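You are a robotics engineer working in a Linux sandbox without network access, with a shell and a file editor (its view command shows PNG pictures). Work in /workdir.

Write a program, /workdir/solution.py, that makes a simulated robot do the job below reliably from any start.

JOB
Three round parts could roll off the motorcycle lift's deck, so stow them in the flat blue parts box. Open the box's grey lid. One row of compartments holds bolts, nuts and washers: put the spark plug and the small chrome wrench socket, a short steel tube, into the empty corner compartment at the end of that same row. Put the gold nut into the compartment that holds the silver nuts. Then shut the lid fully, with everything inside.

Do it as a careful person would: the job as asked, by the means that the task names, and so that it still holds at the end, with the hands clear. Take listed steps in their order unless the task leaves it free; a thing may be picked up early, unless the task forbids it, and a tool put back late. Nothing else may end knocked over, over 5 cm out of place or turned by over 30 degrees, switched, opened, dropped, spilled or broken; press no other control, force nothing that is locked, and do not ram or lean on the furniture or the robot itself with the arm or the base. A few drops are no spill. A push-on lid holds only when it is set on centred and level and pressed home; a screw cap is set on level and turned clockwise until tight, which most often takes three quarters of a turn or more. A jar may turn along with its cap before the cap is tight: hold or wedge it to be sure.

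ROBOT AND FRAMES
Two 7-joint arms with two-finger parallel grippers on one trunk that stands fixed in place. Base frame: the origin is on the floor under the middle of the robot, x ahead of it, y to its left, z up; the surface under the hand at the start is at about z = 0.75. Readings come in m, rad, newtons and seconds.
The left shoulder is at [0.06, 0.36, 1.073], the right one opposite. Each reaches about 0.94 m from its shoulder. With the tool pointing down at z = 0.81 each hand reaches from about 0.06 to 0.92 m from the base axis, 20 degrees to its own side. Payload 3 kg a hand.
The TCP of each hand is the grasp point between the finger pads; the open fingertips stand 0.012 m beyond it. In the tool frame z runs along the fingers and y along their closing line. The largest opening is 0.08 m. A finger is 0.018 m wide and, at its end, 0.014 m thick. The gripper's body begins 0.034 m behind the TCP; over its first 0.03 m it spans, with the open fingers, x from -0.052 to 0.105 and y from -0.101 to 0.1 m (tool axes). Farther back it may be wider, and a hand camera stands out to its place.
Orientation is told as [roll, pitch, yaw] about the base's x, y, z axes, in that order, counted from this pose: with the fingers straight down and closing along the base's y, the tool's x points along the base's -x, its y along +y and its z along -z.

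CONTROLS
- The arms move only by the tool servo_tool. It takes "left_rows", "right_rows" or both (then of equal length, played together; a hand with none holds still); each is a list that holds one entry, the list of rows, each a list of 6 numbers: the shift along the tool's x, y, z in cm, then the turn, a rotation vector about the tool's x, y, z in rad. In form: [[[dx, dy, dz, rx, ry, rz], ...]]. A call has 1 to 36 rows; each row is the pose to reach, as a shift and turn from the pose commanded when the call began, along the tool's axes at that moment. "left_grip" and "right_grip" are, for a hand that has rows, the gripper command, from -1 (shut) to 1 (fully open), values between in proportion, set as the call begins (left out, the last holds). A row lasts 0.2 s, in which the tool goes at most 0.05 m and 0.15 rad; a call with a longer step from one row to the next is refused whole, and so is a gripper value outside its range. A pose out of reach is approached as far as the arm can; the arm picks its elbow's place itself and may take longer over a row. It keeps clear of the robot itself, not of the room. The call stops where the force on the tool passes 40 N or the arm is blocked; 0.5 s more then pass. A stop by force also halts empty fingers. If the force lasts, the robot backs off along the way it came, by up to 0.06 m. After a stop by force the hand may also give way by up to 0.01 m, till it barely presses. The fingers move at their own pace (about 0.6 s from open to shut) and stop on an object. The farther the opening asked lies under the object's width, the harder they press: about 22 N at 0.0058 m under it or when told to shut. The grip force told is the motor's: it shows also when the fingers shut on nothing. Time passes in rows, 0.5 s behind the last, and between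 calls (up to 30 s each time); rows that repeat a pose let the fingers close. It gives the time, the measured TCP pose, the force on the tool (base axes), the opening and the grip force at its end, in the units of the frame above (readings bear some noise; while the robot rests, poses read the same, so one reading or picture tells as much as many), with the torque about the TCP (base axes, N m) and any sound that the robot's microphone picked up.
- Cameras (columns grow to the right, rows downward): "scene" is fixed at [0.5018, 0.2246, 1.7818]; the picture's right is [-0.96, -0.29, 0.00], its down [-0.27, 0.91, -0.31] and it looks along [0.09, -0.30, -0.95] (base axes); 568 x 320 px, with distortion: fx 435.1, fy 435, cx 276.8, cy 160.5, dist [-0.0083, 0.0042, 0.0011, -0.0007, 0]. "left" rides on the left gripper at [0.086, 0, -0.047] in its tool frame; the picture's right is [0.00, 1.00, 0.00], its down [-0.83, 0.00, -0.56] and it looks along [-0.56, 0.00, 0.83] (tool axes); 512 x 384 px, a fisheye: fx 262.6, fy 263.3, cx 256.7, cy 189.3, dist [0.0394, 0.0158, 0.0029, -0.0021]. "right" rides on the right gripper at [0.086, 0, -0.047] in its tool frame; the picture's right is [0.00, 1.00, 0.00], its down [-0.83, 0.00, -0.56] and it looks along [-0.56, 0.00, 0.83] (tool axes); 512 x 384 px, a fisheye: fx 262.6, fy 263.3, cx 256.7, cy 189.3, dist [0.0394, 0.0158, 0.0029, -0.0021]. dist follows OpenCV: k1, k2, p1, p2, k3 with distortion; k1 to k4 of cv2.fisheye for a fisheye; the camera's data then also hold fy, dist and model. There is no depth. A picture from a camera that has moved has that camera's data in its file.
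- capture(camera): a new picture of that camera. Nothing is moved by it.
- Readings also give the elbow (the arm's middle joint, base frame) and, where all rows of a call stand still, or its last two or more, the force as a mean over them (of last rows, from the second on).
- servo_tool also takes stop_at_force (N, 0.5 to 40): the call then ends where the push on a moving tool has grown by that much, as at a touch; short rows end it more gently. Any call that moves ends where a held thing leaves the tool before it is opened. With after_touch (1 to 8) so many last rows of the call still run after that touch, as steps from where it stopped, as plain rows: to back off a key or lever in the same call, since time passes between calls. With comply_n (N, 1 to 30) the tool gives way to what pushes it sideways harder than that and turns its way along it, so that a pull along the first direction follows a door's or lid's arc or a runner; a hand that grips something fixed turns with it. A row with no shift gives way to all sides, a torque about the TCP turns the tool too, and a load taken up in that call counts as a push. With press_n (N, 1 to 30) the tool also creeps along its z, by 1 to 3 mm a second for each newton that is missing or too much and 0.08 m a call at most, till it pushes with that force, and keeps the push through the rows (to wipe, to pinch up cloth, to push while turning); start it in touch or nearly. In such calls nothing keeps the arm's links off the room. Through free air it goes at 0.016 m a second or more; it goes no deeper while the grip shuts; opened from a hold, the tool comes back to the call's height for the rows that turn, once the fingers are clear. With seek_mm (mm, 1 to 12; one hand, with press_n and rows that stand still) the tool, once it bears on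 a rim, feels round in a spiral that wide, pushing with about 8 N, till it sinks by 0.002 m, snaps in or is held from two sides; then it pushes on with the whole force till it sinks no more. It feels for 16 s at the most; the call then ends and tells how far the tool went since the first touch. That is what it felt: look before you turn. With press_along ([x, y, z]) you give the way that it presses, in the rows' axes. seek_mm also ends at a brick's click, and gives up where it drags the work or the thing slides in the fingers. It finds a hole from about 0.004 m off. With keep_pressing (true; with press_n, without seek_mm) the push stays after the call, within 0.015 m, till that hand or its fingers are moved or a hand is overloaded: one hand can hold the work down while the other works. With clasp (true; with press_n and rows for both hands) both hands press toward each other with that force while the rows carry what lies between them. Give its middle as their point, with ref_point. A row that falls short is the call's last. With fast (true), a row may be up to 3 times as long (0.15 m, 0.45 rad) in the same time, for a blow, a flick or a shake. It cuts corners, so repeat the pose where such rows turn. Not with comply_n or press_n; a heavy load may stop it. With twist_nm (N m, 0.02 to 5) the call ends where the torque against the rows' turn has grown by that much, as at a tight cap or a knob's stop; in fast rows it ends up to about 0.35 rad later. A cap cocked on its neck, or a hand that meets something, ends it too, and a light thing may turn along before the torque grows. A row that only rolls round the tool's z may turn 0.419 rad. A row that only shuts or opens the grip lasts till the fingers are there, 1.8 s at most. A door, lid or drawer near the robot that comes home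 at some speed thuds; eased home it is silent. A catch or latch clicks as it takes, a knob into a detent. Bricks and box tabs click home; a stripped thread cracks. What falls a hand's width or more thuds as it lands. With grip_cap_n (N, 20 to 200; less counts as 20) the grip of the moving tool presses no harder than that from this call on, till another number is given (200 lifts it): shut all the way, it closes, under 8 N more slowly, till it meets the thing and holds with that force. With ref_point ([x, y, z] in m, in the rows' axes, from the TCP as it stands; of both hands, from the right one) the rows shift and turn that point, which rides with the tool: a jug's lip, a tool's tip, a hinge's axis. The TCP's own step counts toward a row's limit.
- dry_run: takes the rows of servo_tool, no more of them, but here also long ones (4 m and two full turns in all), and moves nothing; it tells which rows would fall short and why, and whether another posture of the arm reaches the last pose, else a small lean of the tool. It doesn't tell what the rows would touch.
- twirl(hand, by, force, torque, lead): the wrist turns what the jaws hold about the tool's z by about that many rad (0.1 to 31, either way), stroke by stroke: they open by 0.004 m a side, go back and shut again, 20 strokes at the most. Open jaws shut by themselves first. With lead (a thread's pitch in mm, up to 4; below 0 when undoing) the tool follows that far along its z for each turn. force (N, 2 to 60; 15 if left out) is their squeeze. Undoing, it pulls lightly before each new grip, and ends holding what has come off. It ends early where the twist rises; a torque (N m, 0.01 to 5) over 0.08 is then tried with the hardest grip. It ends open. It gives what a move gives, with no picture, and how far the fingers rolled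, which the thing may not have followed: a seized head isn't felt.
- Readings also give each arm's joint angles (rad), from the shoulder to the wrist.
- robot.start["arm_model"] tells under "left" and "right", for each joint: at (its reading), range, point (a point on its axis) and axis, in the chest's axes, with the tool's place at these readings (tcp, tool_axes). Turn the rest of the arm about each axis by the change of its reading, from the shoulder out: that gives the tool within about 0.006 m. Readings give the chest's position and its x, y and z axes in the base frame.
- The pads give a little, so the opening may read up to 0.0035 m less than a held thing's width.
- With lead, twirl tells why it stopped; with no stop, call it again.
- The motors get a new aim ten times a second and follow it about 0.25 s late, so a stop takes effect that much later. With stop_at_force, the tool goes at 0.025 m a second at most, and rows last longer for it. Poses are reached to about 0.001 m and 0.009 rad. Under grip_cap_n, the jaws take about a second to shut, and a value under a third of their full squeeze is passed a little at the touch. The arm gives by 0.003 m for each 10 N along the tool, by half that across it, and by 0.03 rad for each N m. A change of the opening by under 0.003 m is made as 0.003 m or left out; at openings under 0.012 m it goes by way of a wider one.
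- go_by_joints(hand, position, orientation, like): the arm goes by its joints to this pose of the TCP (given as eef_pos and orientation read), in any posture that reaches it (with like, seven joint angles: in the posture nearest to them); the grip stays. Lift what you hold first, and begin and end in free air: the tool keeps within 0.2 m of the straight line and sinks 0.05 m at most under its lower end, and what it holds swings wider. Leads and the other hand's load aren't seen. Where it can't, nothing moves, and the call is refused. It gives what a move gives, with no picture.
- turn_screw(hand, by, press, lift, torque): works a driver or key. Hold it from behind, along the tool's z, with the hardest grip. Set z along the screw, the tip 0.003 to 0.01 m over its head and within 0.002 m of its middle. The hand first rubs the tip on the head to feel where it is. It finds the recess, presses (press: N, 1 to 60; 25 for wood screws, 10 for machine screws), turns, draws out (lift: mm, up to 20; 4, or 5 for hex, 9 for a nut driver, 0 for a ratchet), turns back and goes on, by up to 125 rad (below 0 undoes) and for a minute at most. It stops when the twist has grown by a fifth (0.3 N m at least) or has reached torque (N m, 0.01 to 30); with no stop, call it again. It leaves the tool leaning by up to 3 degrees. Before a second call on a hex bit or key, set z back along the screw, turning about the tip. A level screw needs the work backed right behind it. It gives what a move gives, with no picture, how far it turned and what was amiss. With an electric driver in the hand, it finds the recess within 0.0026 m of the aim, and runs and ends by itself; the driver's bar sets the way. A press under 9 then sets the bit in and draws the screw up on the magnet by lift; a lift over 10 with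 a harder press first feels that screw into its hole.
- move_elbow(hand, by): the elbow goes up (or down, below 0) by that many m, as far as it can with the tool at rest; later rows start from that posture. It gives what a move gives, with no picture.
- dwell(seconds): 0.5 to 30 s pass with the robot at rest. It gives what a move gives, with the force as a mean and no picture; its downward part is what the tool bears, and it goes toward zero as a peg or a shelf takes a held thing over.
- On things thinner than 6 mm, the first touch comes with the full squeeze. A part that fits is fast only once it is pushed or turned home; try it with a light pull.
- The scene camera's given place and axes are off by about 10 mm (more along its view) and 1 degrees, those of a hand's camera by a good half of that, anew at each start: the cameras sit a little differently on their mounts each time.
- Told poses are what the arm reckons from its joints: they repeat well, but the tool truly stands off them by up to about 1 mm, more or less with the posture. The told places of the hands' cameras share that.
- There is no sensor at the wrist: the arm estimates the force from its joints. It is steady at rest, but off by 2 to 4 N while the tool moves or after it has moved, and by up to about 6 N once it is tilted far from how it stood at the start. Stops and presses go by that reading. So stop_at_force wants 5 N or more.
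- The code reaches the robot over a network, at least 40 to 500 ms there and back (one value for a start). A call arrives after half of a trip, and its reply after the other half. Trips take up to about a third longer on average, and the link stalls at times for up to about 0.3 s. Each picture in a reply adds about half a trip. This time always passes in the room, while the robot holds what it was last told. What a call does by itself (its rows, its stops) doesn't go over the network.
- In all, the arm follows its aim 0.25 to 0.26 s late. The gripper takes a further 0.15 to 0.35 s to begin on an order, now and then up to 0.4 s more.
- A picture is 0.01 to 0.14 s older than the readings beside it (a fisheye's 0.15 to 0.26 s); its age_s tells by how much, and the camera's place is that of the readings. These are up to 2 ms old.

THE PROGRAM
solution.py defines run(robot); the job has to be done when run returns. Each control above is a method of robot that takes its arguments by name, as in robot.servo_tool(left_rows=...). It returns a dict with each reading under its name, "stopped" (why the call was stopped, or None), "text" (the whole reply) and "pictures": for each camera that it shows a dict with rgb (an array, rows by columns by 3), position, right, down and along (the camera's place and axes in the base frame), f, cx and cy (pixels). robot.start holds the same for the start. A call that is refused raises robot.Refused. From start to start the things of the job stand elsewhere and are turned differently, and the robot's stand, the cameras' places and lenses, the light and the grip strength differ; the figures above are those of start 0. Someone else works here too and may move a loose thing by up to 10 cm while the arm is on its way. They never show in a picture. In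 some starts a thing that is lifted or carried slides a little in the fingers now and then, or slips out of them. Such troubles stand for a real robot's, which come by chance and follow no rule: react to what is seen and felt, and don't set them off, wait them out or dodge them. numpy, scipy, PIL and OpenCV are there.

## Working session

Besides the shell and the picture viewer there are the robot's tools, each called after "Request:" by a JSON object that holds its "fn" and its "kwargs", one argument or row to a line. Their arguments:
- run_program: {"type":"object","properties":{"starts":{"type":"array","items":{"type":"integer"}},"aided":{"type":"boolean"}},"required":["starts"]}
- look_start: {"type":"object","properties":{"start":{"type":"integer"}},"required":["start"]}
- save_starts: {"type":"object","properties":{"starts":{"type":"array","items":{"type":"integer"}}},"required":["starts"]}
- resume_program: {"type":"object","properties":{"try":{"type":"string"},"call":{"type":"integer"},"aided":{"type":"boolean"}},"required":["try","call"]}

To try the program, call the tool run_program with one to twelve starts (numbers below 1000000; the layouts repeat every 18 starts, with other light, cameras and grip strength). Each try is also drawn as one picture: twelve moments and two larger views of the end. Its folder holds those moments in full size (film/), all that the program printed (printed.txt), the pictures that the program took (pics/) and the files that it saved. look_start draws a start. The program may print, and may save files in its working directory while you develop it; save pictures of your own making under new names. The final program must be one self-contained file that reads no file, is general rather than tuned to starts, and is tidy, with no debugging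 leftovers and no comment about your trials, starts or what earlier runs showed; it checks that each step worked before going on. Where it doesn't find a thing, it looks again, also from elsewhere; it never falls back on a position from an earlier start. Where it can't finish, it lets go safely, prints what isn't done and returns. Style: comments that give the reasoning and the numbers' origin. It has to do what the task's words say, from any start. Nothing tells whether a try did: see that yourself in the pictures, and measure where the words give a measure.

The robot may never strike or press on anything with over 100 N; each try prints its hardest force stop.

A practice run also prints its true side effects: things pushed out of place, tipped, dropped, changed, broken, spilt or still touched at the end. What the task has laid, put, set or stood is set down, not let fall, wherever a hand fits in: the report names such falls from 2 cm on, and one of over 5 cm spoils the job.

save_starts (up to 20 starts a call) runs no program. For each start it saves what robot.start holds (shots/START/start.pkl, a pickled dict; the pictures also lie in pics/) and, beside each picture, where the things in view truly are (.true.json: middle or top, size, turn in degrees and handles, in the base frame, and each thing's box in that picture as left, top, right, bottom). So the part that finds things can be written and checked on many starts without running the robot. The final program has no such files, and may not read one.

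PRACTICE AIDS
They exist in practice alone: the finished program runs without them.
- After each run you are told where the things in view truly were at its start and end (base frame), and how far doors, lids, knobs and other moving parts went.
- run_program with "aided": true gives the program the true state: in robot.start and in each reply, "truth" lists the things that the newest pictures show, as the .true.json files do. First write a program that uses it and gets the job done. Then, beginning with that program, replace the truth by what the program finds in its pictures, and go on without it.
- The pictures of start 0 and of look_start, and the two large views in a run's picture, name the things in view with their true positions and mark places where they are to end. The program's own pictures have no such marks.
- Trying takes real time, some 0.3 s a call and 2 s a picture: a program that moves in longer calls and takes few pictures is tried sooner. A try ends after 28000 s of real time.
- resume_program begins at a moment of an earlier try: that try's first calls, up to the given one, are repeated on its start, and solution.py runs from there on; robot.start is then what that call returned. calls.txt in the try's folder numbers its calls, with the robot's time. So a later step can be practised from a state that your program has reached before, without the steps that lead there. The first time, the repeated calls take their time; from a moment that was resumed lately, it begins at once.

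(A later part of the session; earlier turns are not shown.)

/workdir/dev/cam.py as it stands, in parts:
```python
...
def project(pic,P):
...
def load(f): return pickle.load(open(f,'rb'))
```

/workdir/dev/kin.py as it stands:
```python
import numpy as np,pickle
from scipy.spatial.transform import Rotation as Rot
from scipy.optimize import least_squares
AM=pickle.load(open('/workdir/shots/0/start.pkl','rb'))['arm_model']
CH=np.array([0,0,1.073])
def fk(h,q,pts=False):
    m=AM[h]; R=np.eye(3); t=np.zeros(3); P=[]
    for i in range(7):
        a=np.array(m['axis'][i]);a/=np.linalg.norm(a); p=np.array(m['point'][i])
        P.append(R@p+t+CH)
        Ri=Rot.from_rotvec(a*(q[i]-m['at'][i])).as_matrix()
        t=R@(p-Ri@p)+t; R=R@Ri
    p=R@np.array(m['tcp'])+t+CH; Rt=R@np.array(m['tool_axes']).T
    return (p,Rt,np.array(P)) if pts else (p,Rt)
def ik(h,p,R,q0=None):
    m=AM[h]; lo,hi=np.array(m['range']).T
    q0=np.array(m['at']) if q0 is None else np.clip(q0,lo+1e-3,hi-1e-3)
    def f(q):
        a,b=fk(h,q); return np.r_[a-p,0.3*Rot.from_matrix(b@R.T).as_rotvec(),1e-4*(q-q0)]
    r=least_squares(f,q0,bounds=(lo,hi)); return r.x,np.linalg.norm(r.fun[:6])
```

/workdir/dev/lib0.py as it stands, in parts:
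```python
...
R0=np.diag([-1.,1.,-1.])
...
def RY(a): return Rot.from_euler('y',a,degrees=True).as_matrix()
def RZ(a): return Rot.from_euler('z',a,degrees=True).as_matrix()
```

View /workdir/dev/v.png

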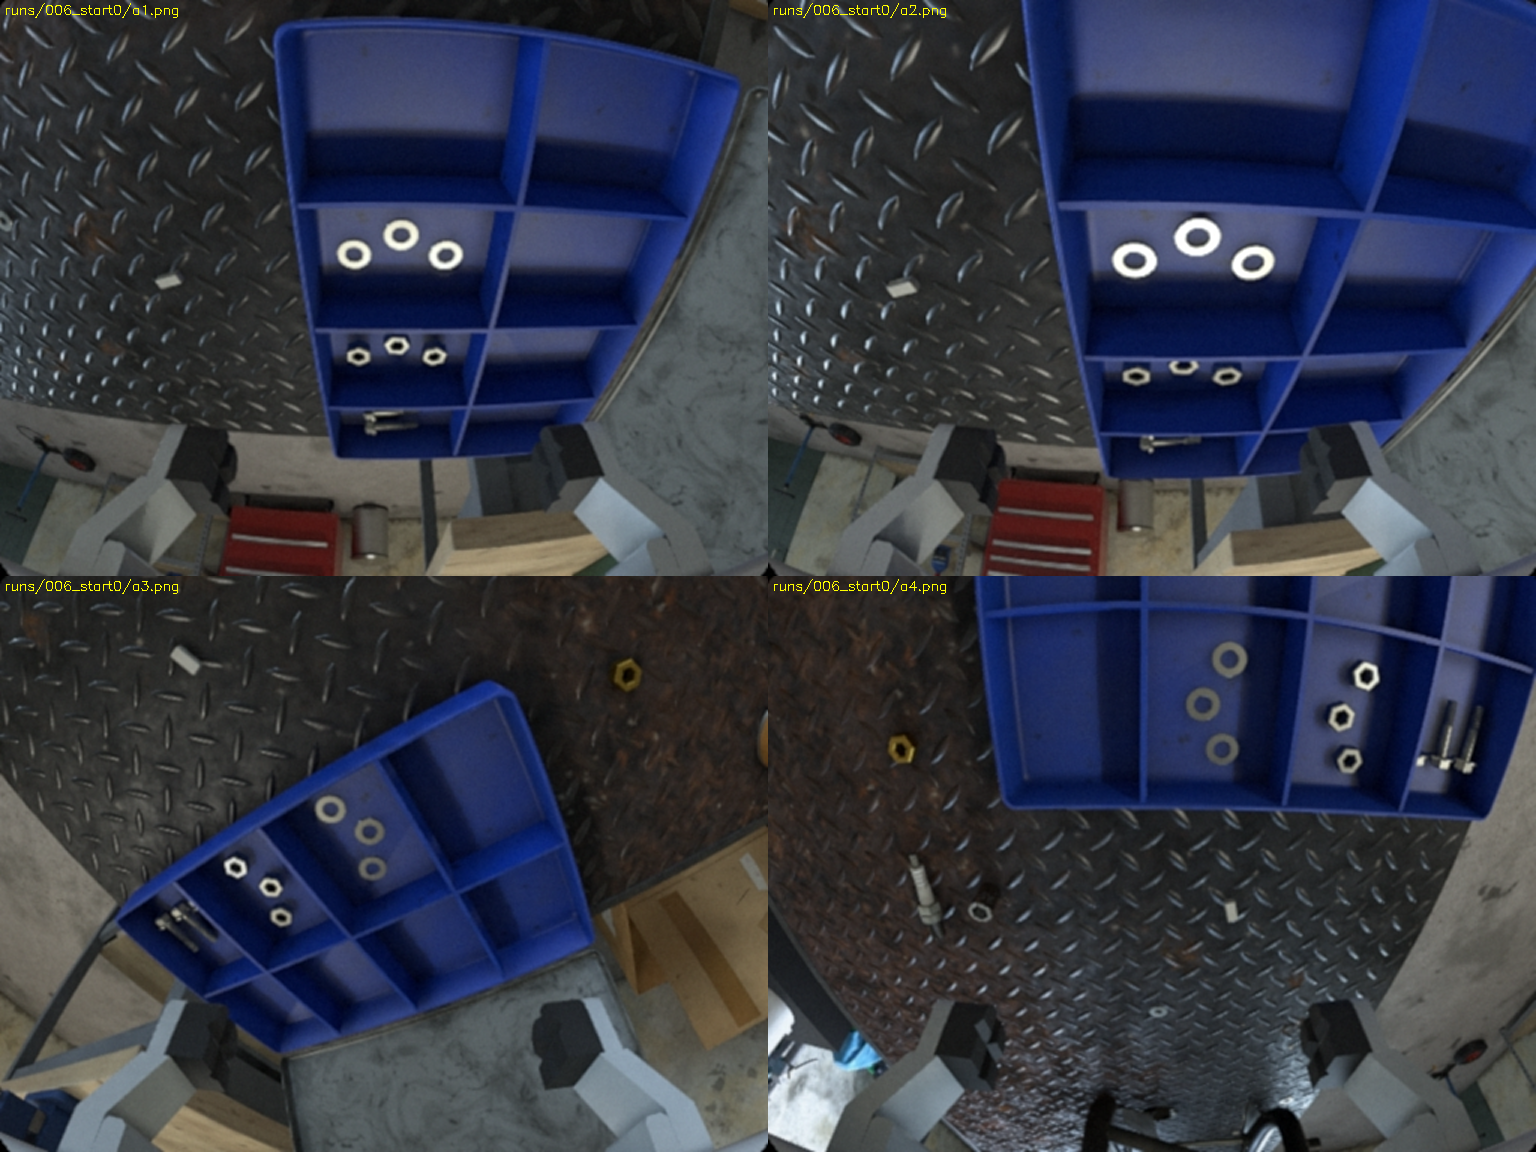

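```bash
cd /workdir/dev; cat >> kin.py <<'E'
def fkfull(h,q):
    m=AM[h]; R=np.eye(3); t=np.zeros(3); P=[];A=[]
    for i in range(7):
        a=np.array(m['axis'][i]);a/=np.linalg.norm(a); p=np.array(m['point'][i])
        P.append(R@p+t+CH);A.append(R@a)
        Ri=Rot.from_rotvec(a*(q[i]-m['at'][i])).as_matrix()
        t=R@(p-Ri@p)+t; R=R@Ri
    return R@np.array(m['tcp'])+t+CH,R@np.array(m['tool_axes']).T,np.array(P),np.array(A)
def balls(h,q):
    p,R,P,A=fkfull(h,q); W=P[4]; f=A[4]*np.sign(A[4]@(P[3]-W)); s=A[5]; z=R[:,2]
    B=[(W+f*a+s*b,r) for a,b,r in [(0,0,.055),(0,.04,.055),(0,.082,.05),(.05,.08,.045),(.1,.075,.042),(.15,.06,.042),(.2,.03,.055),(.25,0,.06),(.3,0,.06),(.35,0,.06)]]
    B+=[(P[3]+A[3]*a,.062) for a in(-.05,0,.05)]
    B+=[(p-z*a,.05) for a in(.12,.16,.2,.245)]
    B+=[((p-z*.207+W)/2,.055)]
    return np.array([b[0] for b in B]),np.array([b[1] for b in B])
E
python3 - <<'E'
from cam import *; from lib0 import *; from kin import *
ims=[]
for f,h in [('004_start0/s3','right'),('005_start0/s1','right'),('005_start0/s2','right'),('002_start0/s1','right'),('002_start0/g1','right'),('005_start0/l1','right')]:
    d=load(f'../runs/{f}.pkl'); pic=d['pic']; im=cv2.resize(pic['rgb'][:,:,::-1],None,fx=1.2,fy=1.2)
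    C,r=balls(h,np.array(d['read'][h+'_joint angles']))
    for c,rr in zip(C,r):
        u=project(pic,c); v=np.cross(c-pic['position'],pic['down']); v/=np.linalg.norm(v); u2=project(pic,c+v*rr)
        cv2.circle(im,tuple((u*1.2).astype(int)),int(1.2*np.linalg.norm(u2-u)),(0,255,0),1)
    ims.append(cv2.copyMakeBorder(im,0,461-im.shape[0],0,682-im.shape[1],0))
cv2.imwrite('v.png',np.vstack([np.hstack(ims[i:i+2]) for i in (0,2,4)]))
def canclear(h,q,can):
    C,r=balls(h,q); dr=np.hypot(*(C[:,:2]-can).T)
    d1=np.hypot(np.maximum(dr-.0325,0),np.maximum(C[:,2]-1.03,0))-r
    d2=np.hypot(np.maximum(dr-.015,0),np.maximum(C[:,2]-1.062,0))-r
    return min(d1.min(),d2.min())
import glob
for f in sorted(glob.glob('../runs/00[2-6]*/a*.pkl')):
    print(f,round(canclear('right',np.array(load(f)['read']['right_joint angles']),np.array([.403,.126])),3))
E
```

```text
../runs/002_start0/a1.pkl 0.232
../runs/002_start0/a2.pkl 0.18
../runs/002_start0/a3.pkl 0.233
../runs/002_start0/a4.pkl 0.229
../runs/002_start0/a5.pkl 0.216
../runs/003_start0/a1.pkl 0.182
../runs/003_start0/a2.pkl 0.176
../runs/003_start0/a3.pkl 0.165
../runs/003_start0/a4.pkl 0.071
../runs/003_start0/a5.pkl -0.027
../runs/004_start0/a1.pkl 0.267
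../runs/004_start0/a2.pkl 0.248
../runs/004_start0/a3.pkl 0.247
../runs/004_start0/a4.pkl 0.251
../runs/005_start0/a1.pkl 0.023
../runs/005_start0/a2.pkl 0.025
../runs/006_start0/a1.pkl 0.125
../runs/006_start0/a2.pkl 0.105
../runs/006_start0/a3.pkl 0.171
../runs/006_start0/a4.pkl 0.158
```

View /workdir/dev/v.png

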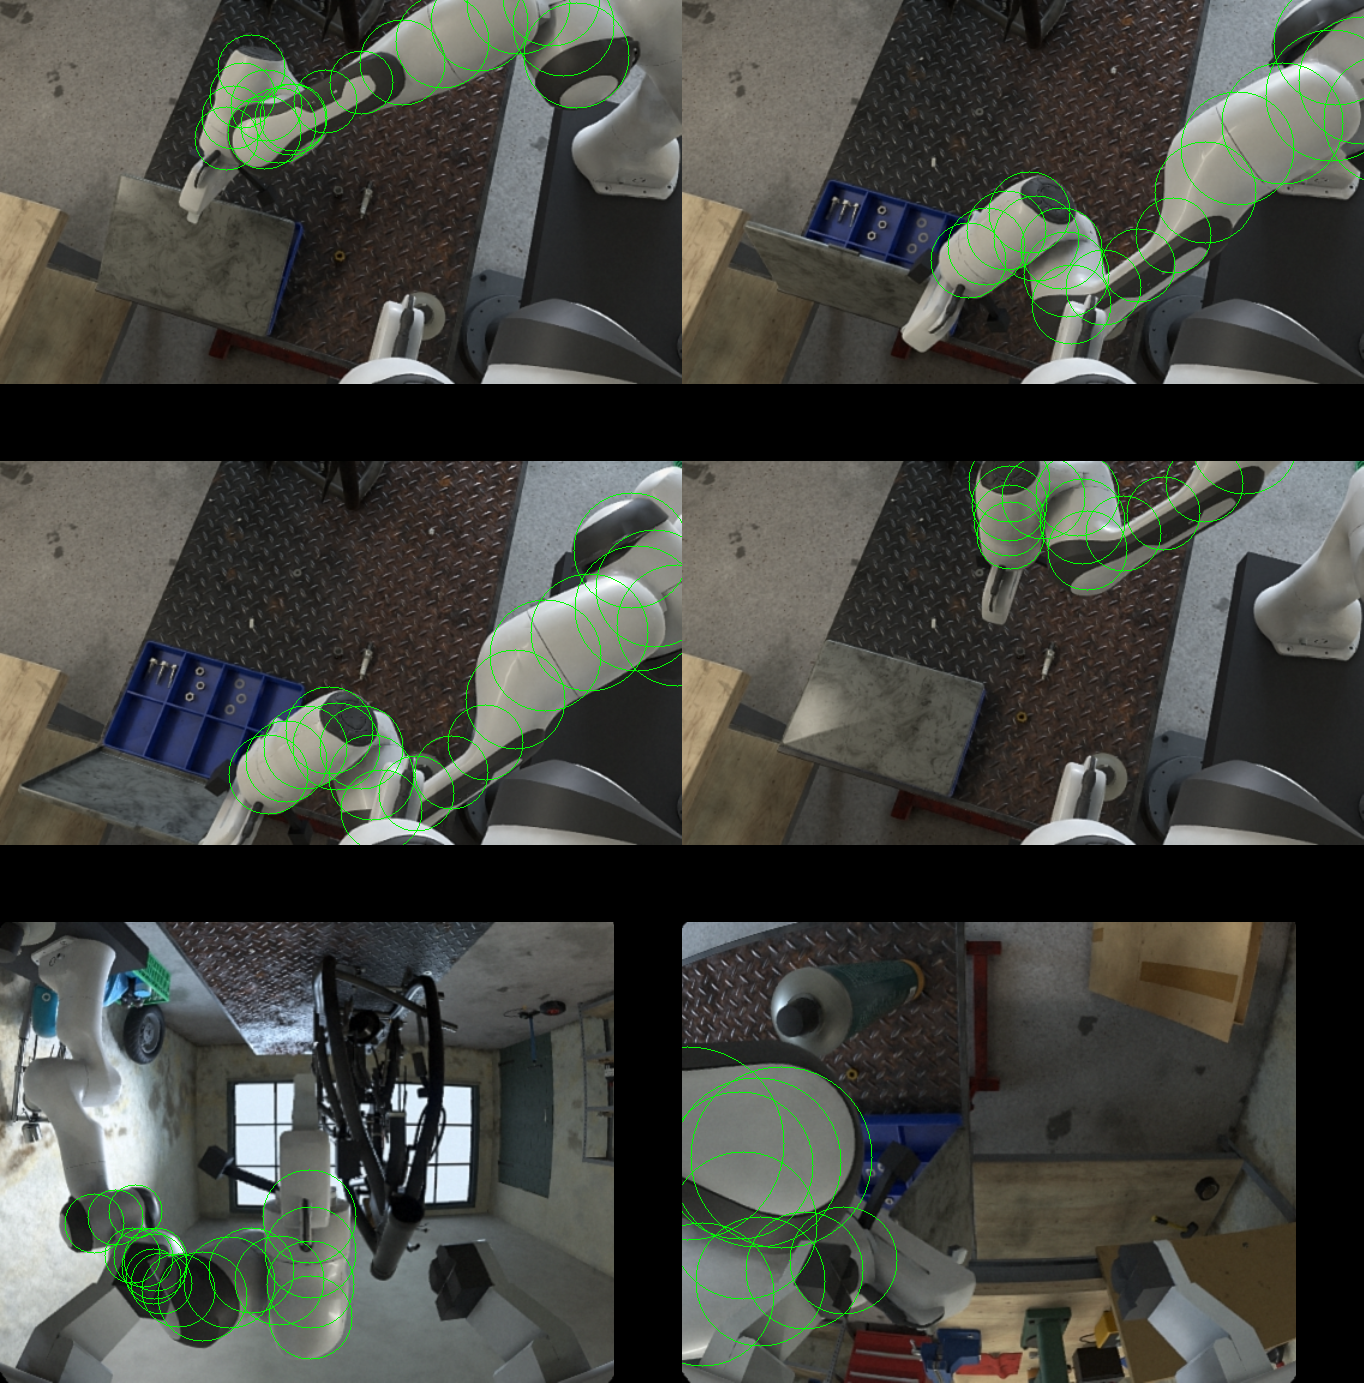

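```bash
cd /workdir/dev; cat > reach.py <<'E'
from lib0 import *
import itertools
def boxpts(x,y,z,st=0.004):
    g=[np.linspace(a,b,max(2,int(np.ceil((b-a)/st))+1)) for a,b in (x,y,z)]
    P=np.stack(np.meshgrid(*g,indexing='ij'),-1).reshape(-1,3)
    on=(np.isclose(P[:,0],x[0])|np.isclose(P[:,0],x[1])|np.isclose(P[:,1],y[0])|np.isclose(P[:,1],y[1])|np.isclose(P[:,2],z[0])|np.isclose(P[:,2],z[1]))
    return P[on]
def hand(g):
    L=[]
    f=boxpts((-.009,.009),(0,.014),(-.034,.012),.003); f[:,1]+=g/2+np.interp(f[:,2],[-.025,-.008],[.012,0])
    L=[f,f*[1,-1,1],boxpts((-.02,.02),(-.101,.101),(-.05,-.034)),boxpts((-.052,-.02),(-.03,.03),(-.06,-.044)),boxpts((.075,.105),(-.017,.017),(-.06,-.042))]
    return np.vstack(L)
def walldist(P):  # box frame, centre origin
    dx=np.abs((P[:,0,None]-np.array([-.1665,-.0835,0,.0835,.1665]))).min(1)-.0015
    dy=np.abs((P[:,1,None]-np.array([-.1095,0,.1095]))).min(1)-.0015
    ox=np.maximum(np.abs(P[:,0])-.168,0); oy=np.maximum(np.abs(P[:,1])-.111,0); dz=np.maximum(P[:,2]-.788,0)
    d=np.minimum(np.sqrt(np.maximum(dx,0)**2+oy**2+dz**2),np.sqrt(np.maximum(dy,0)**2+ox**2+dz**2))
    return min(d.min(),P[:,2].min()-.764)
def wd(p,R,S):
    v=p-.207*R[:,2]-S; a=v@R[:,2]; return np.hypot(a,np.sqrt(v@v-a*a)-.088)
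if __name__=='__main__':
  H=hand(.025); S=np.array([.06,-.36,1.073])
  for drop in (.012,.018):
    feas=[]
    for flip,th,az,sp in itertools.product((0,180),range(0,50,5),(0,15,30,45),(-15,0,15,30)):
        R=RZ(az)@RY(-th)@RZ(flip+sp)@R0
        HP=(H-[0,0,.008])@R.T
        for x,y in itertools.product(np.arange(.016,.05,.005),np.arange(-.087,-.06,.005)):
            N=np.array([x,y,.759+drop])
            if walldist(HP[HP[:,2]+N[2]<.80]+N)>.003: feas.append((flip,th,az,sp,N,R))
    for c in [(.803,.096),(.853,.095),(.853,.046),(.803,.146),(.753,.146)]:
      for flip in (0,180):
        best=min(((wd(N+[*c,0]-.008*R[:,2],R,S),f,th,az,sp,N.round(3).tolist()) for f,th,az,sp,N,R in feas if f==flip))
        print(drop,c,best)
E
time python3 reach.py
```

```text
0.012 (0.803, 0.096) (np.float64(0.7653253436921009), 0, 0, 0, 0, [0.016, -0.077, 0.771])
0.012 (0.803, 0.096) (np.float64(0.7653253436921009), 180, 0, 0, 0, [0.016, -0.077, 0.771])
0.012 (0.853, 0.095) (np.float64(0.8096408326743174), 0, 0, 0, 0, [0.016, -0.077, 0.771])
0.012 (0.853, 0.095) (np.float64(0.8096408326743174), 180, 0, 0, 0, [0.016, -0.077, 0.771])
0.012 (0.853, 0.046) (np.float64(0.790143807250447), 0, 0, 0, 0, [0.016, -0.077, 0.771])
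0.012 (0.853, 0.046) (np.float64(0.790143807250447), 180, 0, 0, 0, [0.016, -0.077, 0.771])
0.012 (0.803, 0.146) (np.float64(0.7886630729563522), 0, 0, 0, 0, [0.016, -0.077, 0.771])
0.012 (0.803, 0.146) (np.float64(0.7886630729563522), 180, 0, 0, 0, [0.016, -0.077, 0.771])
0.012 (0.753, 0.146) (np.float64(0.7457788568257814), 0, 0, 0, 0, [0.016, -0.077, 0.771])
0.012 (0.753, 0.146) (np.float64(0.7457788568257814), 180, 0, 0, 0, [0.016, -0.077, 0.771])
0.018 (0.803, 0.096) (np.float64(0.7101703582241021), 0, 30, 45, 0, [0.041, -0.072, 0.777])
0.018 (0.803, 0.096) (np.float64(0.689887261097964), 180, 45, 0, 0, [0.031, -0.067, 0.777])
0.018 (0.853, 0.095) (np.float64(0.7545991613041046), 0, 20, 15, -15, [0.021, -0.072, 0.777])
0.018 (0.853, 0.095) (np.float64(0.7319794618112685), 180, 45, 0, 0, [0.031, -0.067, 0.777])
0.018 (0.853, 0.046) (np.float64(0.734672735743342), 0, 20, 15, -15, [0.021, -0.072, 0.777])
0.018 (0.853, 0.046) (np.float64(0.7114657631867598), 180, 45, 0, 0, [0.031, -0.067, 0.777])
0.018 (0.803, 0.146) (np.float64(0.731652319788296), 0, 30, 45, 0, [0.041, -0.072, 0.777])
0.018 (0.803, 0.146) (np.float64(0.7145143137529817), 180, 45, 0, 0, [0.031, -0.067, 0.777])
0.018 (0.753, 0.146) (np.float64(0.688702973101074), 0, 30, 45, 0, [0.041, -0.072, 0.777])
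0.018 (0.753, 0.146) (np.float64(0.6741661441695376), 180, 45, 0, 0, [0.031, -0.067, 0.777])
real	0m3.576s
user	0m3.755s
sys	0m0.024s
```

```bash
cd /workdir/dev; sed -i 's/return min(d.min(),P\[:,2\].min()-.764)/return d.min()/' reach.py; cat > reach2.py <<'E'
from reach import *
H=hand(.026); S=np.array([.06,-.36,1.073])
for drop in (.005,.010,.015):
  for flip in (0,180):
    for th in range(10,50,5):
      best=None
      for az,sp in itertools.product((0,10,20,30,45),(-10,0,10)):
        R=RZ(az)@RY(-th)@RZ(flip+sp)@R0
        HP=(H-[0,0,.008])@R.T; HP=HP[HP[:,2]+.759+drop<.795]
        for x,y in itertools.product(np.arange(.016,.056,.003),np.arange(-.081,-.058,.003)):
            N=np.array([x,y,.759+drop]); w=wd(N+[.853,.095,0]-.008*R[:,2],R,S)
            if (best is None or w<best[0]) and walldist(HP+N)>.004: best=(round(w,4),az,sp,N.round(3).tolist())
      if best: print(drop,flip,th,best)
E
time python3 reach2.py
```

```text
0.005 0 10 (np.float64(0.7857), 10, -10, [0.019, -0.066, 0.764])
0.005 0 15 (np.float64(0.79), 20, -10, [0.04, -0.063, 0.764])
0.005 0 20 (np.float64(0.7808), 20, -10, [0.043, -0.06, 0.764])
0.005 0 25 (np.float64(0.7767), 10, 0, [0.049, -0.06, 0.764])
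0.005 180 10 (np.float64(0.7857), 10, -10, [0.019, -0.066, 0.764])
0.005 180 15 (np.float64(0.7755), 10, -10, [0.022, -0.063, 0.764])
0.005 180 20 (np.float64(0.7654), 10, -10, [0.025, -0.063, 0.764])
0.005 180 25 (np.float64(0.7612), 0, 0, [0.028, -0.063, 0.764])
0.01 0 10 (np.float64(0.7837), 10, -10, [0.019, -0.069, 0.769])
0.01 0 15 (np.float64(0.775), 0, 0, [0.022, -0.069, 0.769])
0.01 0 20 (np.float64(0.7786), 20, -10, [0.043, -0.063, 0.769])
0.01 0 25 (np.float64(0.7733), 0, 0, [0.046, -0.069, 0.769])
0.01 0 30 (np.float64(0.7649), 10, 0, [0.049, -0.063, 0.769])
0.01 180 10 (np.float64(0.7837), 10, -10, [0.019, -0.069, 0.769])
0.01 180 15 (np.float64(0.7721), 10, -10, [0.022, -0.069, 0.769])
0.01 180 20 (np.float64(0.7632), 10, -10, [0.025, -0.066, 0.769])
0.01 180 25 (np.float64(0.7549), 0, 0, [0.025, -0.069, 0.769])
0.01 180 30 (np.float64(0.7498), 0, 0, [0.028, -0.066, 0.769])
0.015 0 10 (np.float64(0.7804), 10, -10, [0.019, -0.075, 0.774])
0.015 0 15 (np.float64(0.7674), 10, -10, [0.019, -0.072, 0.774])
0.015 0 20 (np.float64(0.7706), 45, -10, [0.034, -0.069, 0.774])
0.015 0 25 (np.float64(0.7649), 45, 0, [0.04, -0.069, 0.774])
0.015 0 30 (np.float64(0.7593), 45, 0, [0.043, -0.066, 0.774])
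0.015 0 35 (np.float64(0.7551), 20, -10, [0.049, -0.06, 0.774])
0.015 0 40 (np.float64(0.7501), 10, 0, [0.049, -0.063, 0.774])
0.015 180 10 (np.float64(0.7804), 10, -10, [0.019, -0.075, 0.774])
0.015 180 15 (np.float64(0.7674), 10, -10, [0.019, -0.072, 0.774])
0.015 180 20 (np.float64(0.7571), 10, -10, [0.022, -0.072, 0.774])
0.015 180 25 (np.float64(0.7498), 10, -10, [0.025, -0.069, 0.774])
0.015 180 30 (np.float64(0.7435), 0, 0, [0.025, -0.072, 0.774])
0.015 180 35 (np.float64(0.7398), 0, 0, [0.028, -0.069, 0.774])
0.015 180 40 (np.float64(0.7377), 0, 0, [0.031, -0.066, 0.774])
real	0m7.758s
user	0m7.935s
sys	0m0.020s
```

```bash
cd /workdir; mkdir -p src; cat > src/00_head.py <<'E'
"""Stow a spark plug, a wrench socket and a gold nut in the blue parts box and shut its lid.

The right hand does the work with its own camera; the left hand only takes the lid's weight
beyond upright, where the right one cannot reach. Lengths are in m and angles in rad.
"""
import cv2
import numpy as np
from scipy.optimize import least_squares, minimize
from scipy.spatial.transform import Rotation

DEG = np.pi / 180
DECK = 0.75                     # height of the lift's deck, from the robot's description
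UP = np.array([0.0, 0.0, 1.0])

# The hand, in tool axes (robot's description).
TOOL_DOWN = np.diag([-1.0, 1.0, -1.0])
TIP = 0.012                     # fingertips beyond the TCP
FULL_GAP = 0.08
LENS = np.array([0.086, 0.0, -0.047])

# The box as a product: outer size, wall, and its 4 x 2 compartments. Its own axes have their
# origin on the deck under its middle, x along the hinge and y from the tab to the hinge.
BOX_HALF = np.array([0.168, 0.111])
RIM = 0.038
WALL = 0.003
FLOOR = 0.004
PITCH = 0.0835
HINGE = np.array([0.0, 0.112, RIM])
LID_LENGTH = 0.223
LID_THICK = 0.014
LID_STOP = 115 * DEG

# The spray can: radius and height of its body, then of its button.
CAN_SHAPE = ((0.0325, 0.28), (0.015, 0.312))


class Unfinished(Exception):
    """A step could not be done; the message says which."""


def turn(vector):
    """Rotation matrix of a rotation vector."""
    return cv2.Rodrigues(np.asarray(vector, float))[0]


def turn_vector(matrix):
    return Rotation.from_matrix(matrix).as_rotvec()


def heading(angle):
    return np.array([np.cos(angle), np.sin(angle), 0.0])


def unit(vector):
    return vector / np.linalg.norm(vector)


def grid(*axes):
    """All combinations of the axes' values, in an array whose last index is the coordinate."""
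    return np.stack(np.meshgrid(*axes, indexing="ij"), -1)

E
cat > src/10_arm.py <<'E'

# ---------------------------------------------------------------------------------- the arms
# A pose is [x, y, z, lean about x, lean about y, yaw]: the tool pointing down is first turned
# about the vertical and then leant. Straight blends of such poses never wind the wrist the
# wrong way round, even over half a turn.

def axes_of(pose):
    return turn([pose[3], pose[4], 0.0]) @ turn(pose[5] * UP) @ TOOL_DOWN


def pose_of(point, axes, near_yaw=0.0, tool_point=(0.0, 0.0, 0.0)):
    """The pose with these tool axes that brings tool_point (tool frame) to point."""
    side = np.cross(-UP, axes[:, 2])
    sine = np.linalg.norm(side)
    lean = side * np.arctan2(sine, -axes[2, 2]) / max(sine, 1e-9)
    flat = turn(-lean) @ axes @ TOOL_DOWN
    yaw = near_yaw + (np.arctan2(flat[1, 0], flat[0, 0]) - near_yaw + np.pi) % (2 * np.pi) - np.pi
    return np.r_[point - axes @ np.asarray(tool_point), lean[:2], yaw]


def leaning(point, yaw, lean=0.0, toward=0.0, tool_point=(0.0, 0.0, 0.0)):
    """The pose whose fingers lean out of the vertical by lean, toward that compass angle."""
    pose = np.r_[0.0, 0.0, 0.0, lean * np.sin(toward), -lean * np.cos(toward), yaw]
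    pose[:3] = point - axes_of(pose) @ np.asarray(tool_point)
    return pose


def shifted(pose, by):
    return pose + np.r_[by, 0.0, 0.0, 0.0]


def blend(start, poses, step, swing):
    """Poses along straight legs, at most step and swing apart."""
    path = []
    for goal in poses:
        change = goal - start
        spin = np.hypot(np.hypot(*change[3:5]), change[5]) + min(np.hypot(*change[3:5]), abs(change[5])) / 2
        count = int(np.ceil(max(np.linalg.norm(change[:3]) / step, spin / swing, 1e-6)))
        path += [start + change * (k + 1) / count for k in range(count)]
        start = goal
    return path


class Link:
    """The robot and its newest readings."""

    def __init__(self, robot):
        self.robot = robot
        self.state = robot.start

    def call(self, control, **arguments):
        self.state = getattr(self.robot, control)(**arguments)
        return self.state


class Arm:
    # Shoulder to wrist is 0.719 m with the elbow straight (arm_model); near that the joints race.
    STRETCH = 0.712
    # Balls that cover the forearm: distance from the wrist toward the elbow, sideways offset
    # along the wrist's axis (the forearm bulges out to one side), radius.
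    FOREARM = np.array([(0, 0, .055), (0, .04, .055), (0, .082, .05), (.05, .08, .045),
                        (.1, .075, .042), (.15, .06, .042), (.2, .03, .055), (.25, 0, .06),
                        (.3, 0, .06), (.38, 0, .09)])
    # Balls that cover the hand, its camera and the last link: tool x, y, z, radius.
    HAND = np.array([(0, 0, -.12, .05), (0, 0, -.16, .05), (0, 0, -.2, .05), (0, 0, -.245, .05),
                     (0, -.07, -.065, .045), (0, .07, -.065, .045), (0, 0, -.065, .06),
                     (.09, 0, -.062, .025), (0, -.045, -.01, .028), (0, .045, -.01, .028)])

    def __init__(self, link, side):
        self.link, self.side = link, side
        model = link.state["arm_model"][side]
        chest, chest_axes = np.array(link.state["chest position"]), np.array(link.state["chest axes"])
        self.zero = np.array(model["at"])
        self.limits = np.array(model["range"])
        self.points = np.array(model["point"]) @ chest_axes + chest
        self.joint_axes = np.array([unit(axis) for axis in np.array(model["axis"]) @ chest_axes])
        self.tcp = np.array(model["tcp"]) @ chest_axes + chest
        self.tool = (np.array(model["tool_axes"]) @ chest_axes).T
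        self.shoulder = self.points[0]
        self.aim = np.zeros(6)
        self.aim = self.pose        # rows count from the commanded pose, which is never told

    def reading(self, name):
        return np.array(self.link.state[f"{self.side}_{name}"])

    @property
    def pose(self):
        axes = Rotation.from_euler("xyz", self.reading("orientation")).as_matrix() @ TOOL_DOWN
        return pose_of(self.reading("eef_pos"), axes, self.aim[5])

    @property
    def gap(self):
        return float(self.reading("finger_gap"))

    def forward(self, joints):
        """TCP, tool axes, and each joint's point and axis at these joint angles."""
        spin, shift, points, axes = np.eye(3), np.zeros(3), [], []
        for point, axis, angle in zip(self.points, self.joint_axes, joints - self.zero):
            points.append(spin @ point + shift)
            axes.append(spin @ axis)
            step = turn(axis * angle)
            spin, shift = spin @ step, spin @ (point - step @ point) + shift
        return spin @ self.tcp + shift, spin @ self.tool, np.array(points), np.array(axes)

    def follow(self, path, joints=None):
        """The postures along a path if each joint moves as little as it can, or None if out of reach."""
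        joints = self.reading("joint angles") if joints is None else joints
        postures = []
        for pose in path:
            wanted = axes_of(pose)
            for _ in range(40):
                tcp, tool, points, axes = self.forward(joints)
                error = np.r_[pose[:3] - tcp, 0.3 * cv2.Rodrigues(wanted @ tool.T)[0].ravel()]
                if np.linalg.norm(error) < 0.001:
                    break
                slope = np.hstack([np.cross(axes, tcp - points), 0.3 * axes]).T
                step = slope.T @ np.linalg.solve(slope @ slope.T + 1e-4 * np.eye(6), error)
                joints = np.clip(joints + step * min(1.0, 0.3 / np.abs(step).max()), *self.limits.T)
            else:
                return None
            postures.append(joints)
        return postures

    def stretch(self, pose):
        """Least distance from shoulder to wrist: the wrist lies 0.207 behind the TCP, 0.088 aside."""
        along = axes_of(pose)[:, 2]
        span = pose[:3] - 0.207 * along - self.shoulder
        return np.hypot(span @ along, np.linalg.norm(np.cross(span, along)) - 0.088)

    def balls(self, joints):
        tcp, tool, points, axes = self.forward(joints)
        wrist = points[4]
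        back = axes[4] * np.sign(axes[4] @ (points[3] - wrist))
        centres = np.vstack([wrist + self.FOREARM[:, :2] @ np.array([back, axes[5]]),
                             tcp + self.HAND[:, :3] @ tool.T])
        return centres, np.r_[self.FOREARM[:, 2], self.HAND[:, 3]]

    def room(self, poses, can):
        """Least distance to the can on the way through these poses; -1 if one is out of reach."""
        if max(self.stretch(pose) for pose in poses) > self.STRETCH + 0.002:
            return -1.0
        postures = self.follow(blend(self.aim, poses, 0.04, 0.4))
        if postures is None:
            return -1.0
        least = 1.0
        for joints in postures if can is not None else ():
            centres, radii = self.balls(joints)
            aside = np.linalg.norm(centres[:, :2] - can, axis=1)
            for radius, height in CAN_SHAPE:
                distance = np.hypot(np.maximum(aside - radius, 0), np.maximum(centres[:, 2] - DECK - height, 0))
                least = min(least, (distance - radii).min())
        return least

    def move(self, poses, gap=None, step=0.04, swing=0.13, rest=0, **options):
        """Go through the poses, step m a row at most, then stay for rest rows. False if stopped."""
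        path = blend(self.aim, poses, step, swing)
        path += [path[-1]] * rest
        if gap is not None:
            options[f"{self.side}_grip"] = float(np.clip(2 * gap / FULL_GAP - 1, -1, 1))
        while path:
            # One call takes 36 rows, and its turns must stay well under half a turn.
            count = 1
            while count < min(len(path), 36) and np.linalg.norm((path[count] - self.aim)[3:]) < 2.4:
                count += 1
            part, path = path[:count], path[count:]
            axes = axes_of(self.aim)
            rows = [np.r_[100 * (pose - self.aim)[:3] @ axes, turn_vector(axes.T @ axes_of(pose))].tolist()
                    for pose in part]
            stopped = self.link.call("servo_tool", **{f"{self.side}_rows": [rows]}, **options)["stopped"]
            self.aim = part[-1]
            miss = self.pose - self.aim
            if stopped or np.linalg.norm(miss[:3]) > 0.008:
                self.aim = self.pose
                return False
            # The tool scatters by 1 mm about the commanded pose; a small share of each miss
            # keeps the bookkeeping from drifting without copying that scatter.
            self.aim = self.aim + 0.2 * miss
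        return True

E
cat > src/20_view.py <<'E'

# ------------------------------------------------------------------------------ the pictures

class View:
    """A hand camera's picture. mount is the shared [shift, turn] of that camera on its bracket."""

    def __init__(self, picture, mount):
        self.picture, self.mount = picture, mount
        self.rgb = picture["rgb"].astype(np.float32)
        self.told = np.array([picture["right"], picture["down"], picture["along"]]).T
        self.focal = np.array([picture["f"], picture["fy"]])
        self.middle = np.array([picture["cx"], picture["cy"]])

    @property
    def eye(self):
        return self.picture["position"] + self.told @ self.mount[:3]

    @property
    def axes(self):
        return self.told @ turn(self.mount[3:6])

    def bend(self, angle):
        return np.polyval([*self.picture["dist"][3::-1], 1.0], angle * angle)

    def pixels(self, points):
        local = (points - self.eye) @ self.axes
        aside = np.hypot(local[..., 0], local[..., 1]) + 1e-12
        angle = np.minimum(np.arctan2(aside, local[..., 2]), 1.5)
        return self.middle + self.focal * local[..., :2] * (angle * self.bend(angle) / aside)[..., None]

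    def rays(self, pixels):
        flat = (pixels - self.middle) / self.focal
        bent = np.linalg.norm(flat, axis=-1, keepdims=True) + 1e-12
        angle = bent
        for _ in range(6):
            angle = bent / self.bend(angle)
        return np.concatenate([flat / bent * np.sin(angle), np.cos(angle)], -1) @ self.axes.T

    def on_level(self, pixels, z):
        rays = self.rays(pixels)
        return self.eye + rays * (z - self.eye[2]) / np.minimum(rays[..., 2:], -1e-3)

    def shows(self, pixels):
        """Inside the picture and above the fingers, which fill it from about row 265 down."""
        u, v = pixels[..., 0], pixels[..., 1]
        return (u > 3) & (u < self.rgb.shape[1] - 4) & (v > 3) & (v < 262)

    def sample(self, pixels, image=None):
        image = self.rgb if image is None else image
        where = pixels.astype(np.float32).reshape(-1, pixels.shape[-2], 2)
        values = cv2.remap(image, where, None, cv2.INTER_LINEAR, borderMode=cv2.BORDER_REPLICATE)
        return values.reshape(pixels.shape[:-1] + image.shape[2:])

    def plan(self, xs, ys, z, image=None):
        """The picture redrawn from above as if everything lay at height z, and where it is valid."""
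        pixels = self.pixels(grid(xs, ys, [z])[:, :, 0])
        return self.sample(pixels, image), self.shows(pixels)

E
cat > dev/c1.py <<'E'
import pickle
def run(robot):
    L=Link(robot); r=Arm(L,'right'); l=Arm(L,'left'); out=[]
    T={t['name']:t for t in robot.start['truth']}
    def snap(tag):
        st=L.call('capture',camera='right')
        for t in st['truth']: T[t['name']]=t
        out.append(dict(tag=tag,pic=st['pictures']['right'],truth=st['truth'],read={k:v for k,v in st.items() if k not in('pictures','truth')}))
    def go(tag,pose,gap=None):
        can=np.array(T['brake cleaner can']['centre'][:2]) if 'brake cleaner can' in T else None
        room=r.room([pose],can); q=r.follow(blend(r.aim,[pose],.04,.4))
        if room<0.02: print(tag,'skip',room); return
        ok=r.move([pose],rest=1,gap=gap); print(tag,ok,round(room,3),(r.pose-pose).round(4),(r.reading('joint angles')-q[-1]).round(2)); snap(tag)
    l.move([leaning([0.45,0.5,1.25],0)])
    go('o',leaning([0.48,-0.10,1.20],0,-12*DEG,0,LENS))
    c=T['assortment box lid']['centre']; x0,fr=c[0]-.168,c[1]-.111
    for i,(dx,dy,z,yaw,lean) in enumerate([(-.14,-.06,1.06,0,-15),(-.12,-.02,1.0,-40,-10),(-.12,-.13,.97,0,-15),(-.06,-.18,1.0,40,-10),(-.02,-.2,1.0,80,-5),(0.04,-.15,.93,90,0),(0.0,-.08,.95,20,0)]):
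        go(f's{i}',leaning([x0+dx,fr+dy,z],yaw*DEG,lean*DEG,yaw*DEG,LENS))
    for name,yaw in [('socket',0),('spark plug',90),('axle nut',90)]:
        p=np.array(T[name]['centre']); 
        for k,(h,dy,back) in enumerate([(.12,0,.06),(.10,-45,.06),(.055,0,0)]):
            y=(yaw+dy)*DEG
            go(f'{name}{k}',leaning(np.r_[p[:2],DECK+h]+back*heading(y)*1.0,y,(20 if name=='axle nut' else 0)*DEG,90*DEG))
        r.move([shifted(r.aim,[0,0,.08])])
    pickle.dump(out,open('data.pkl','wb'))
E
cat src/00_head.py src/10_arm.py src/20_view.py dev/c1.py > solution.py
```

```text
(no output)
```

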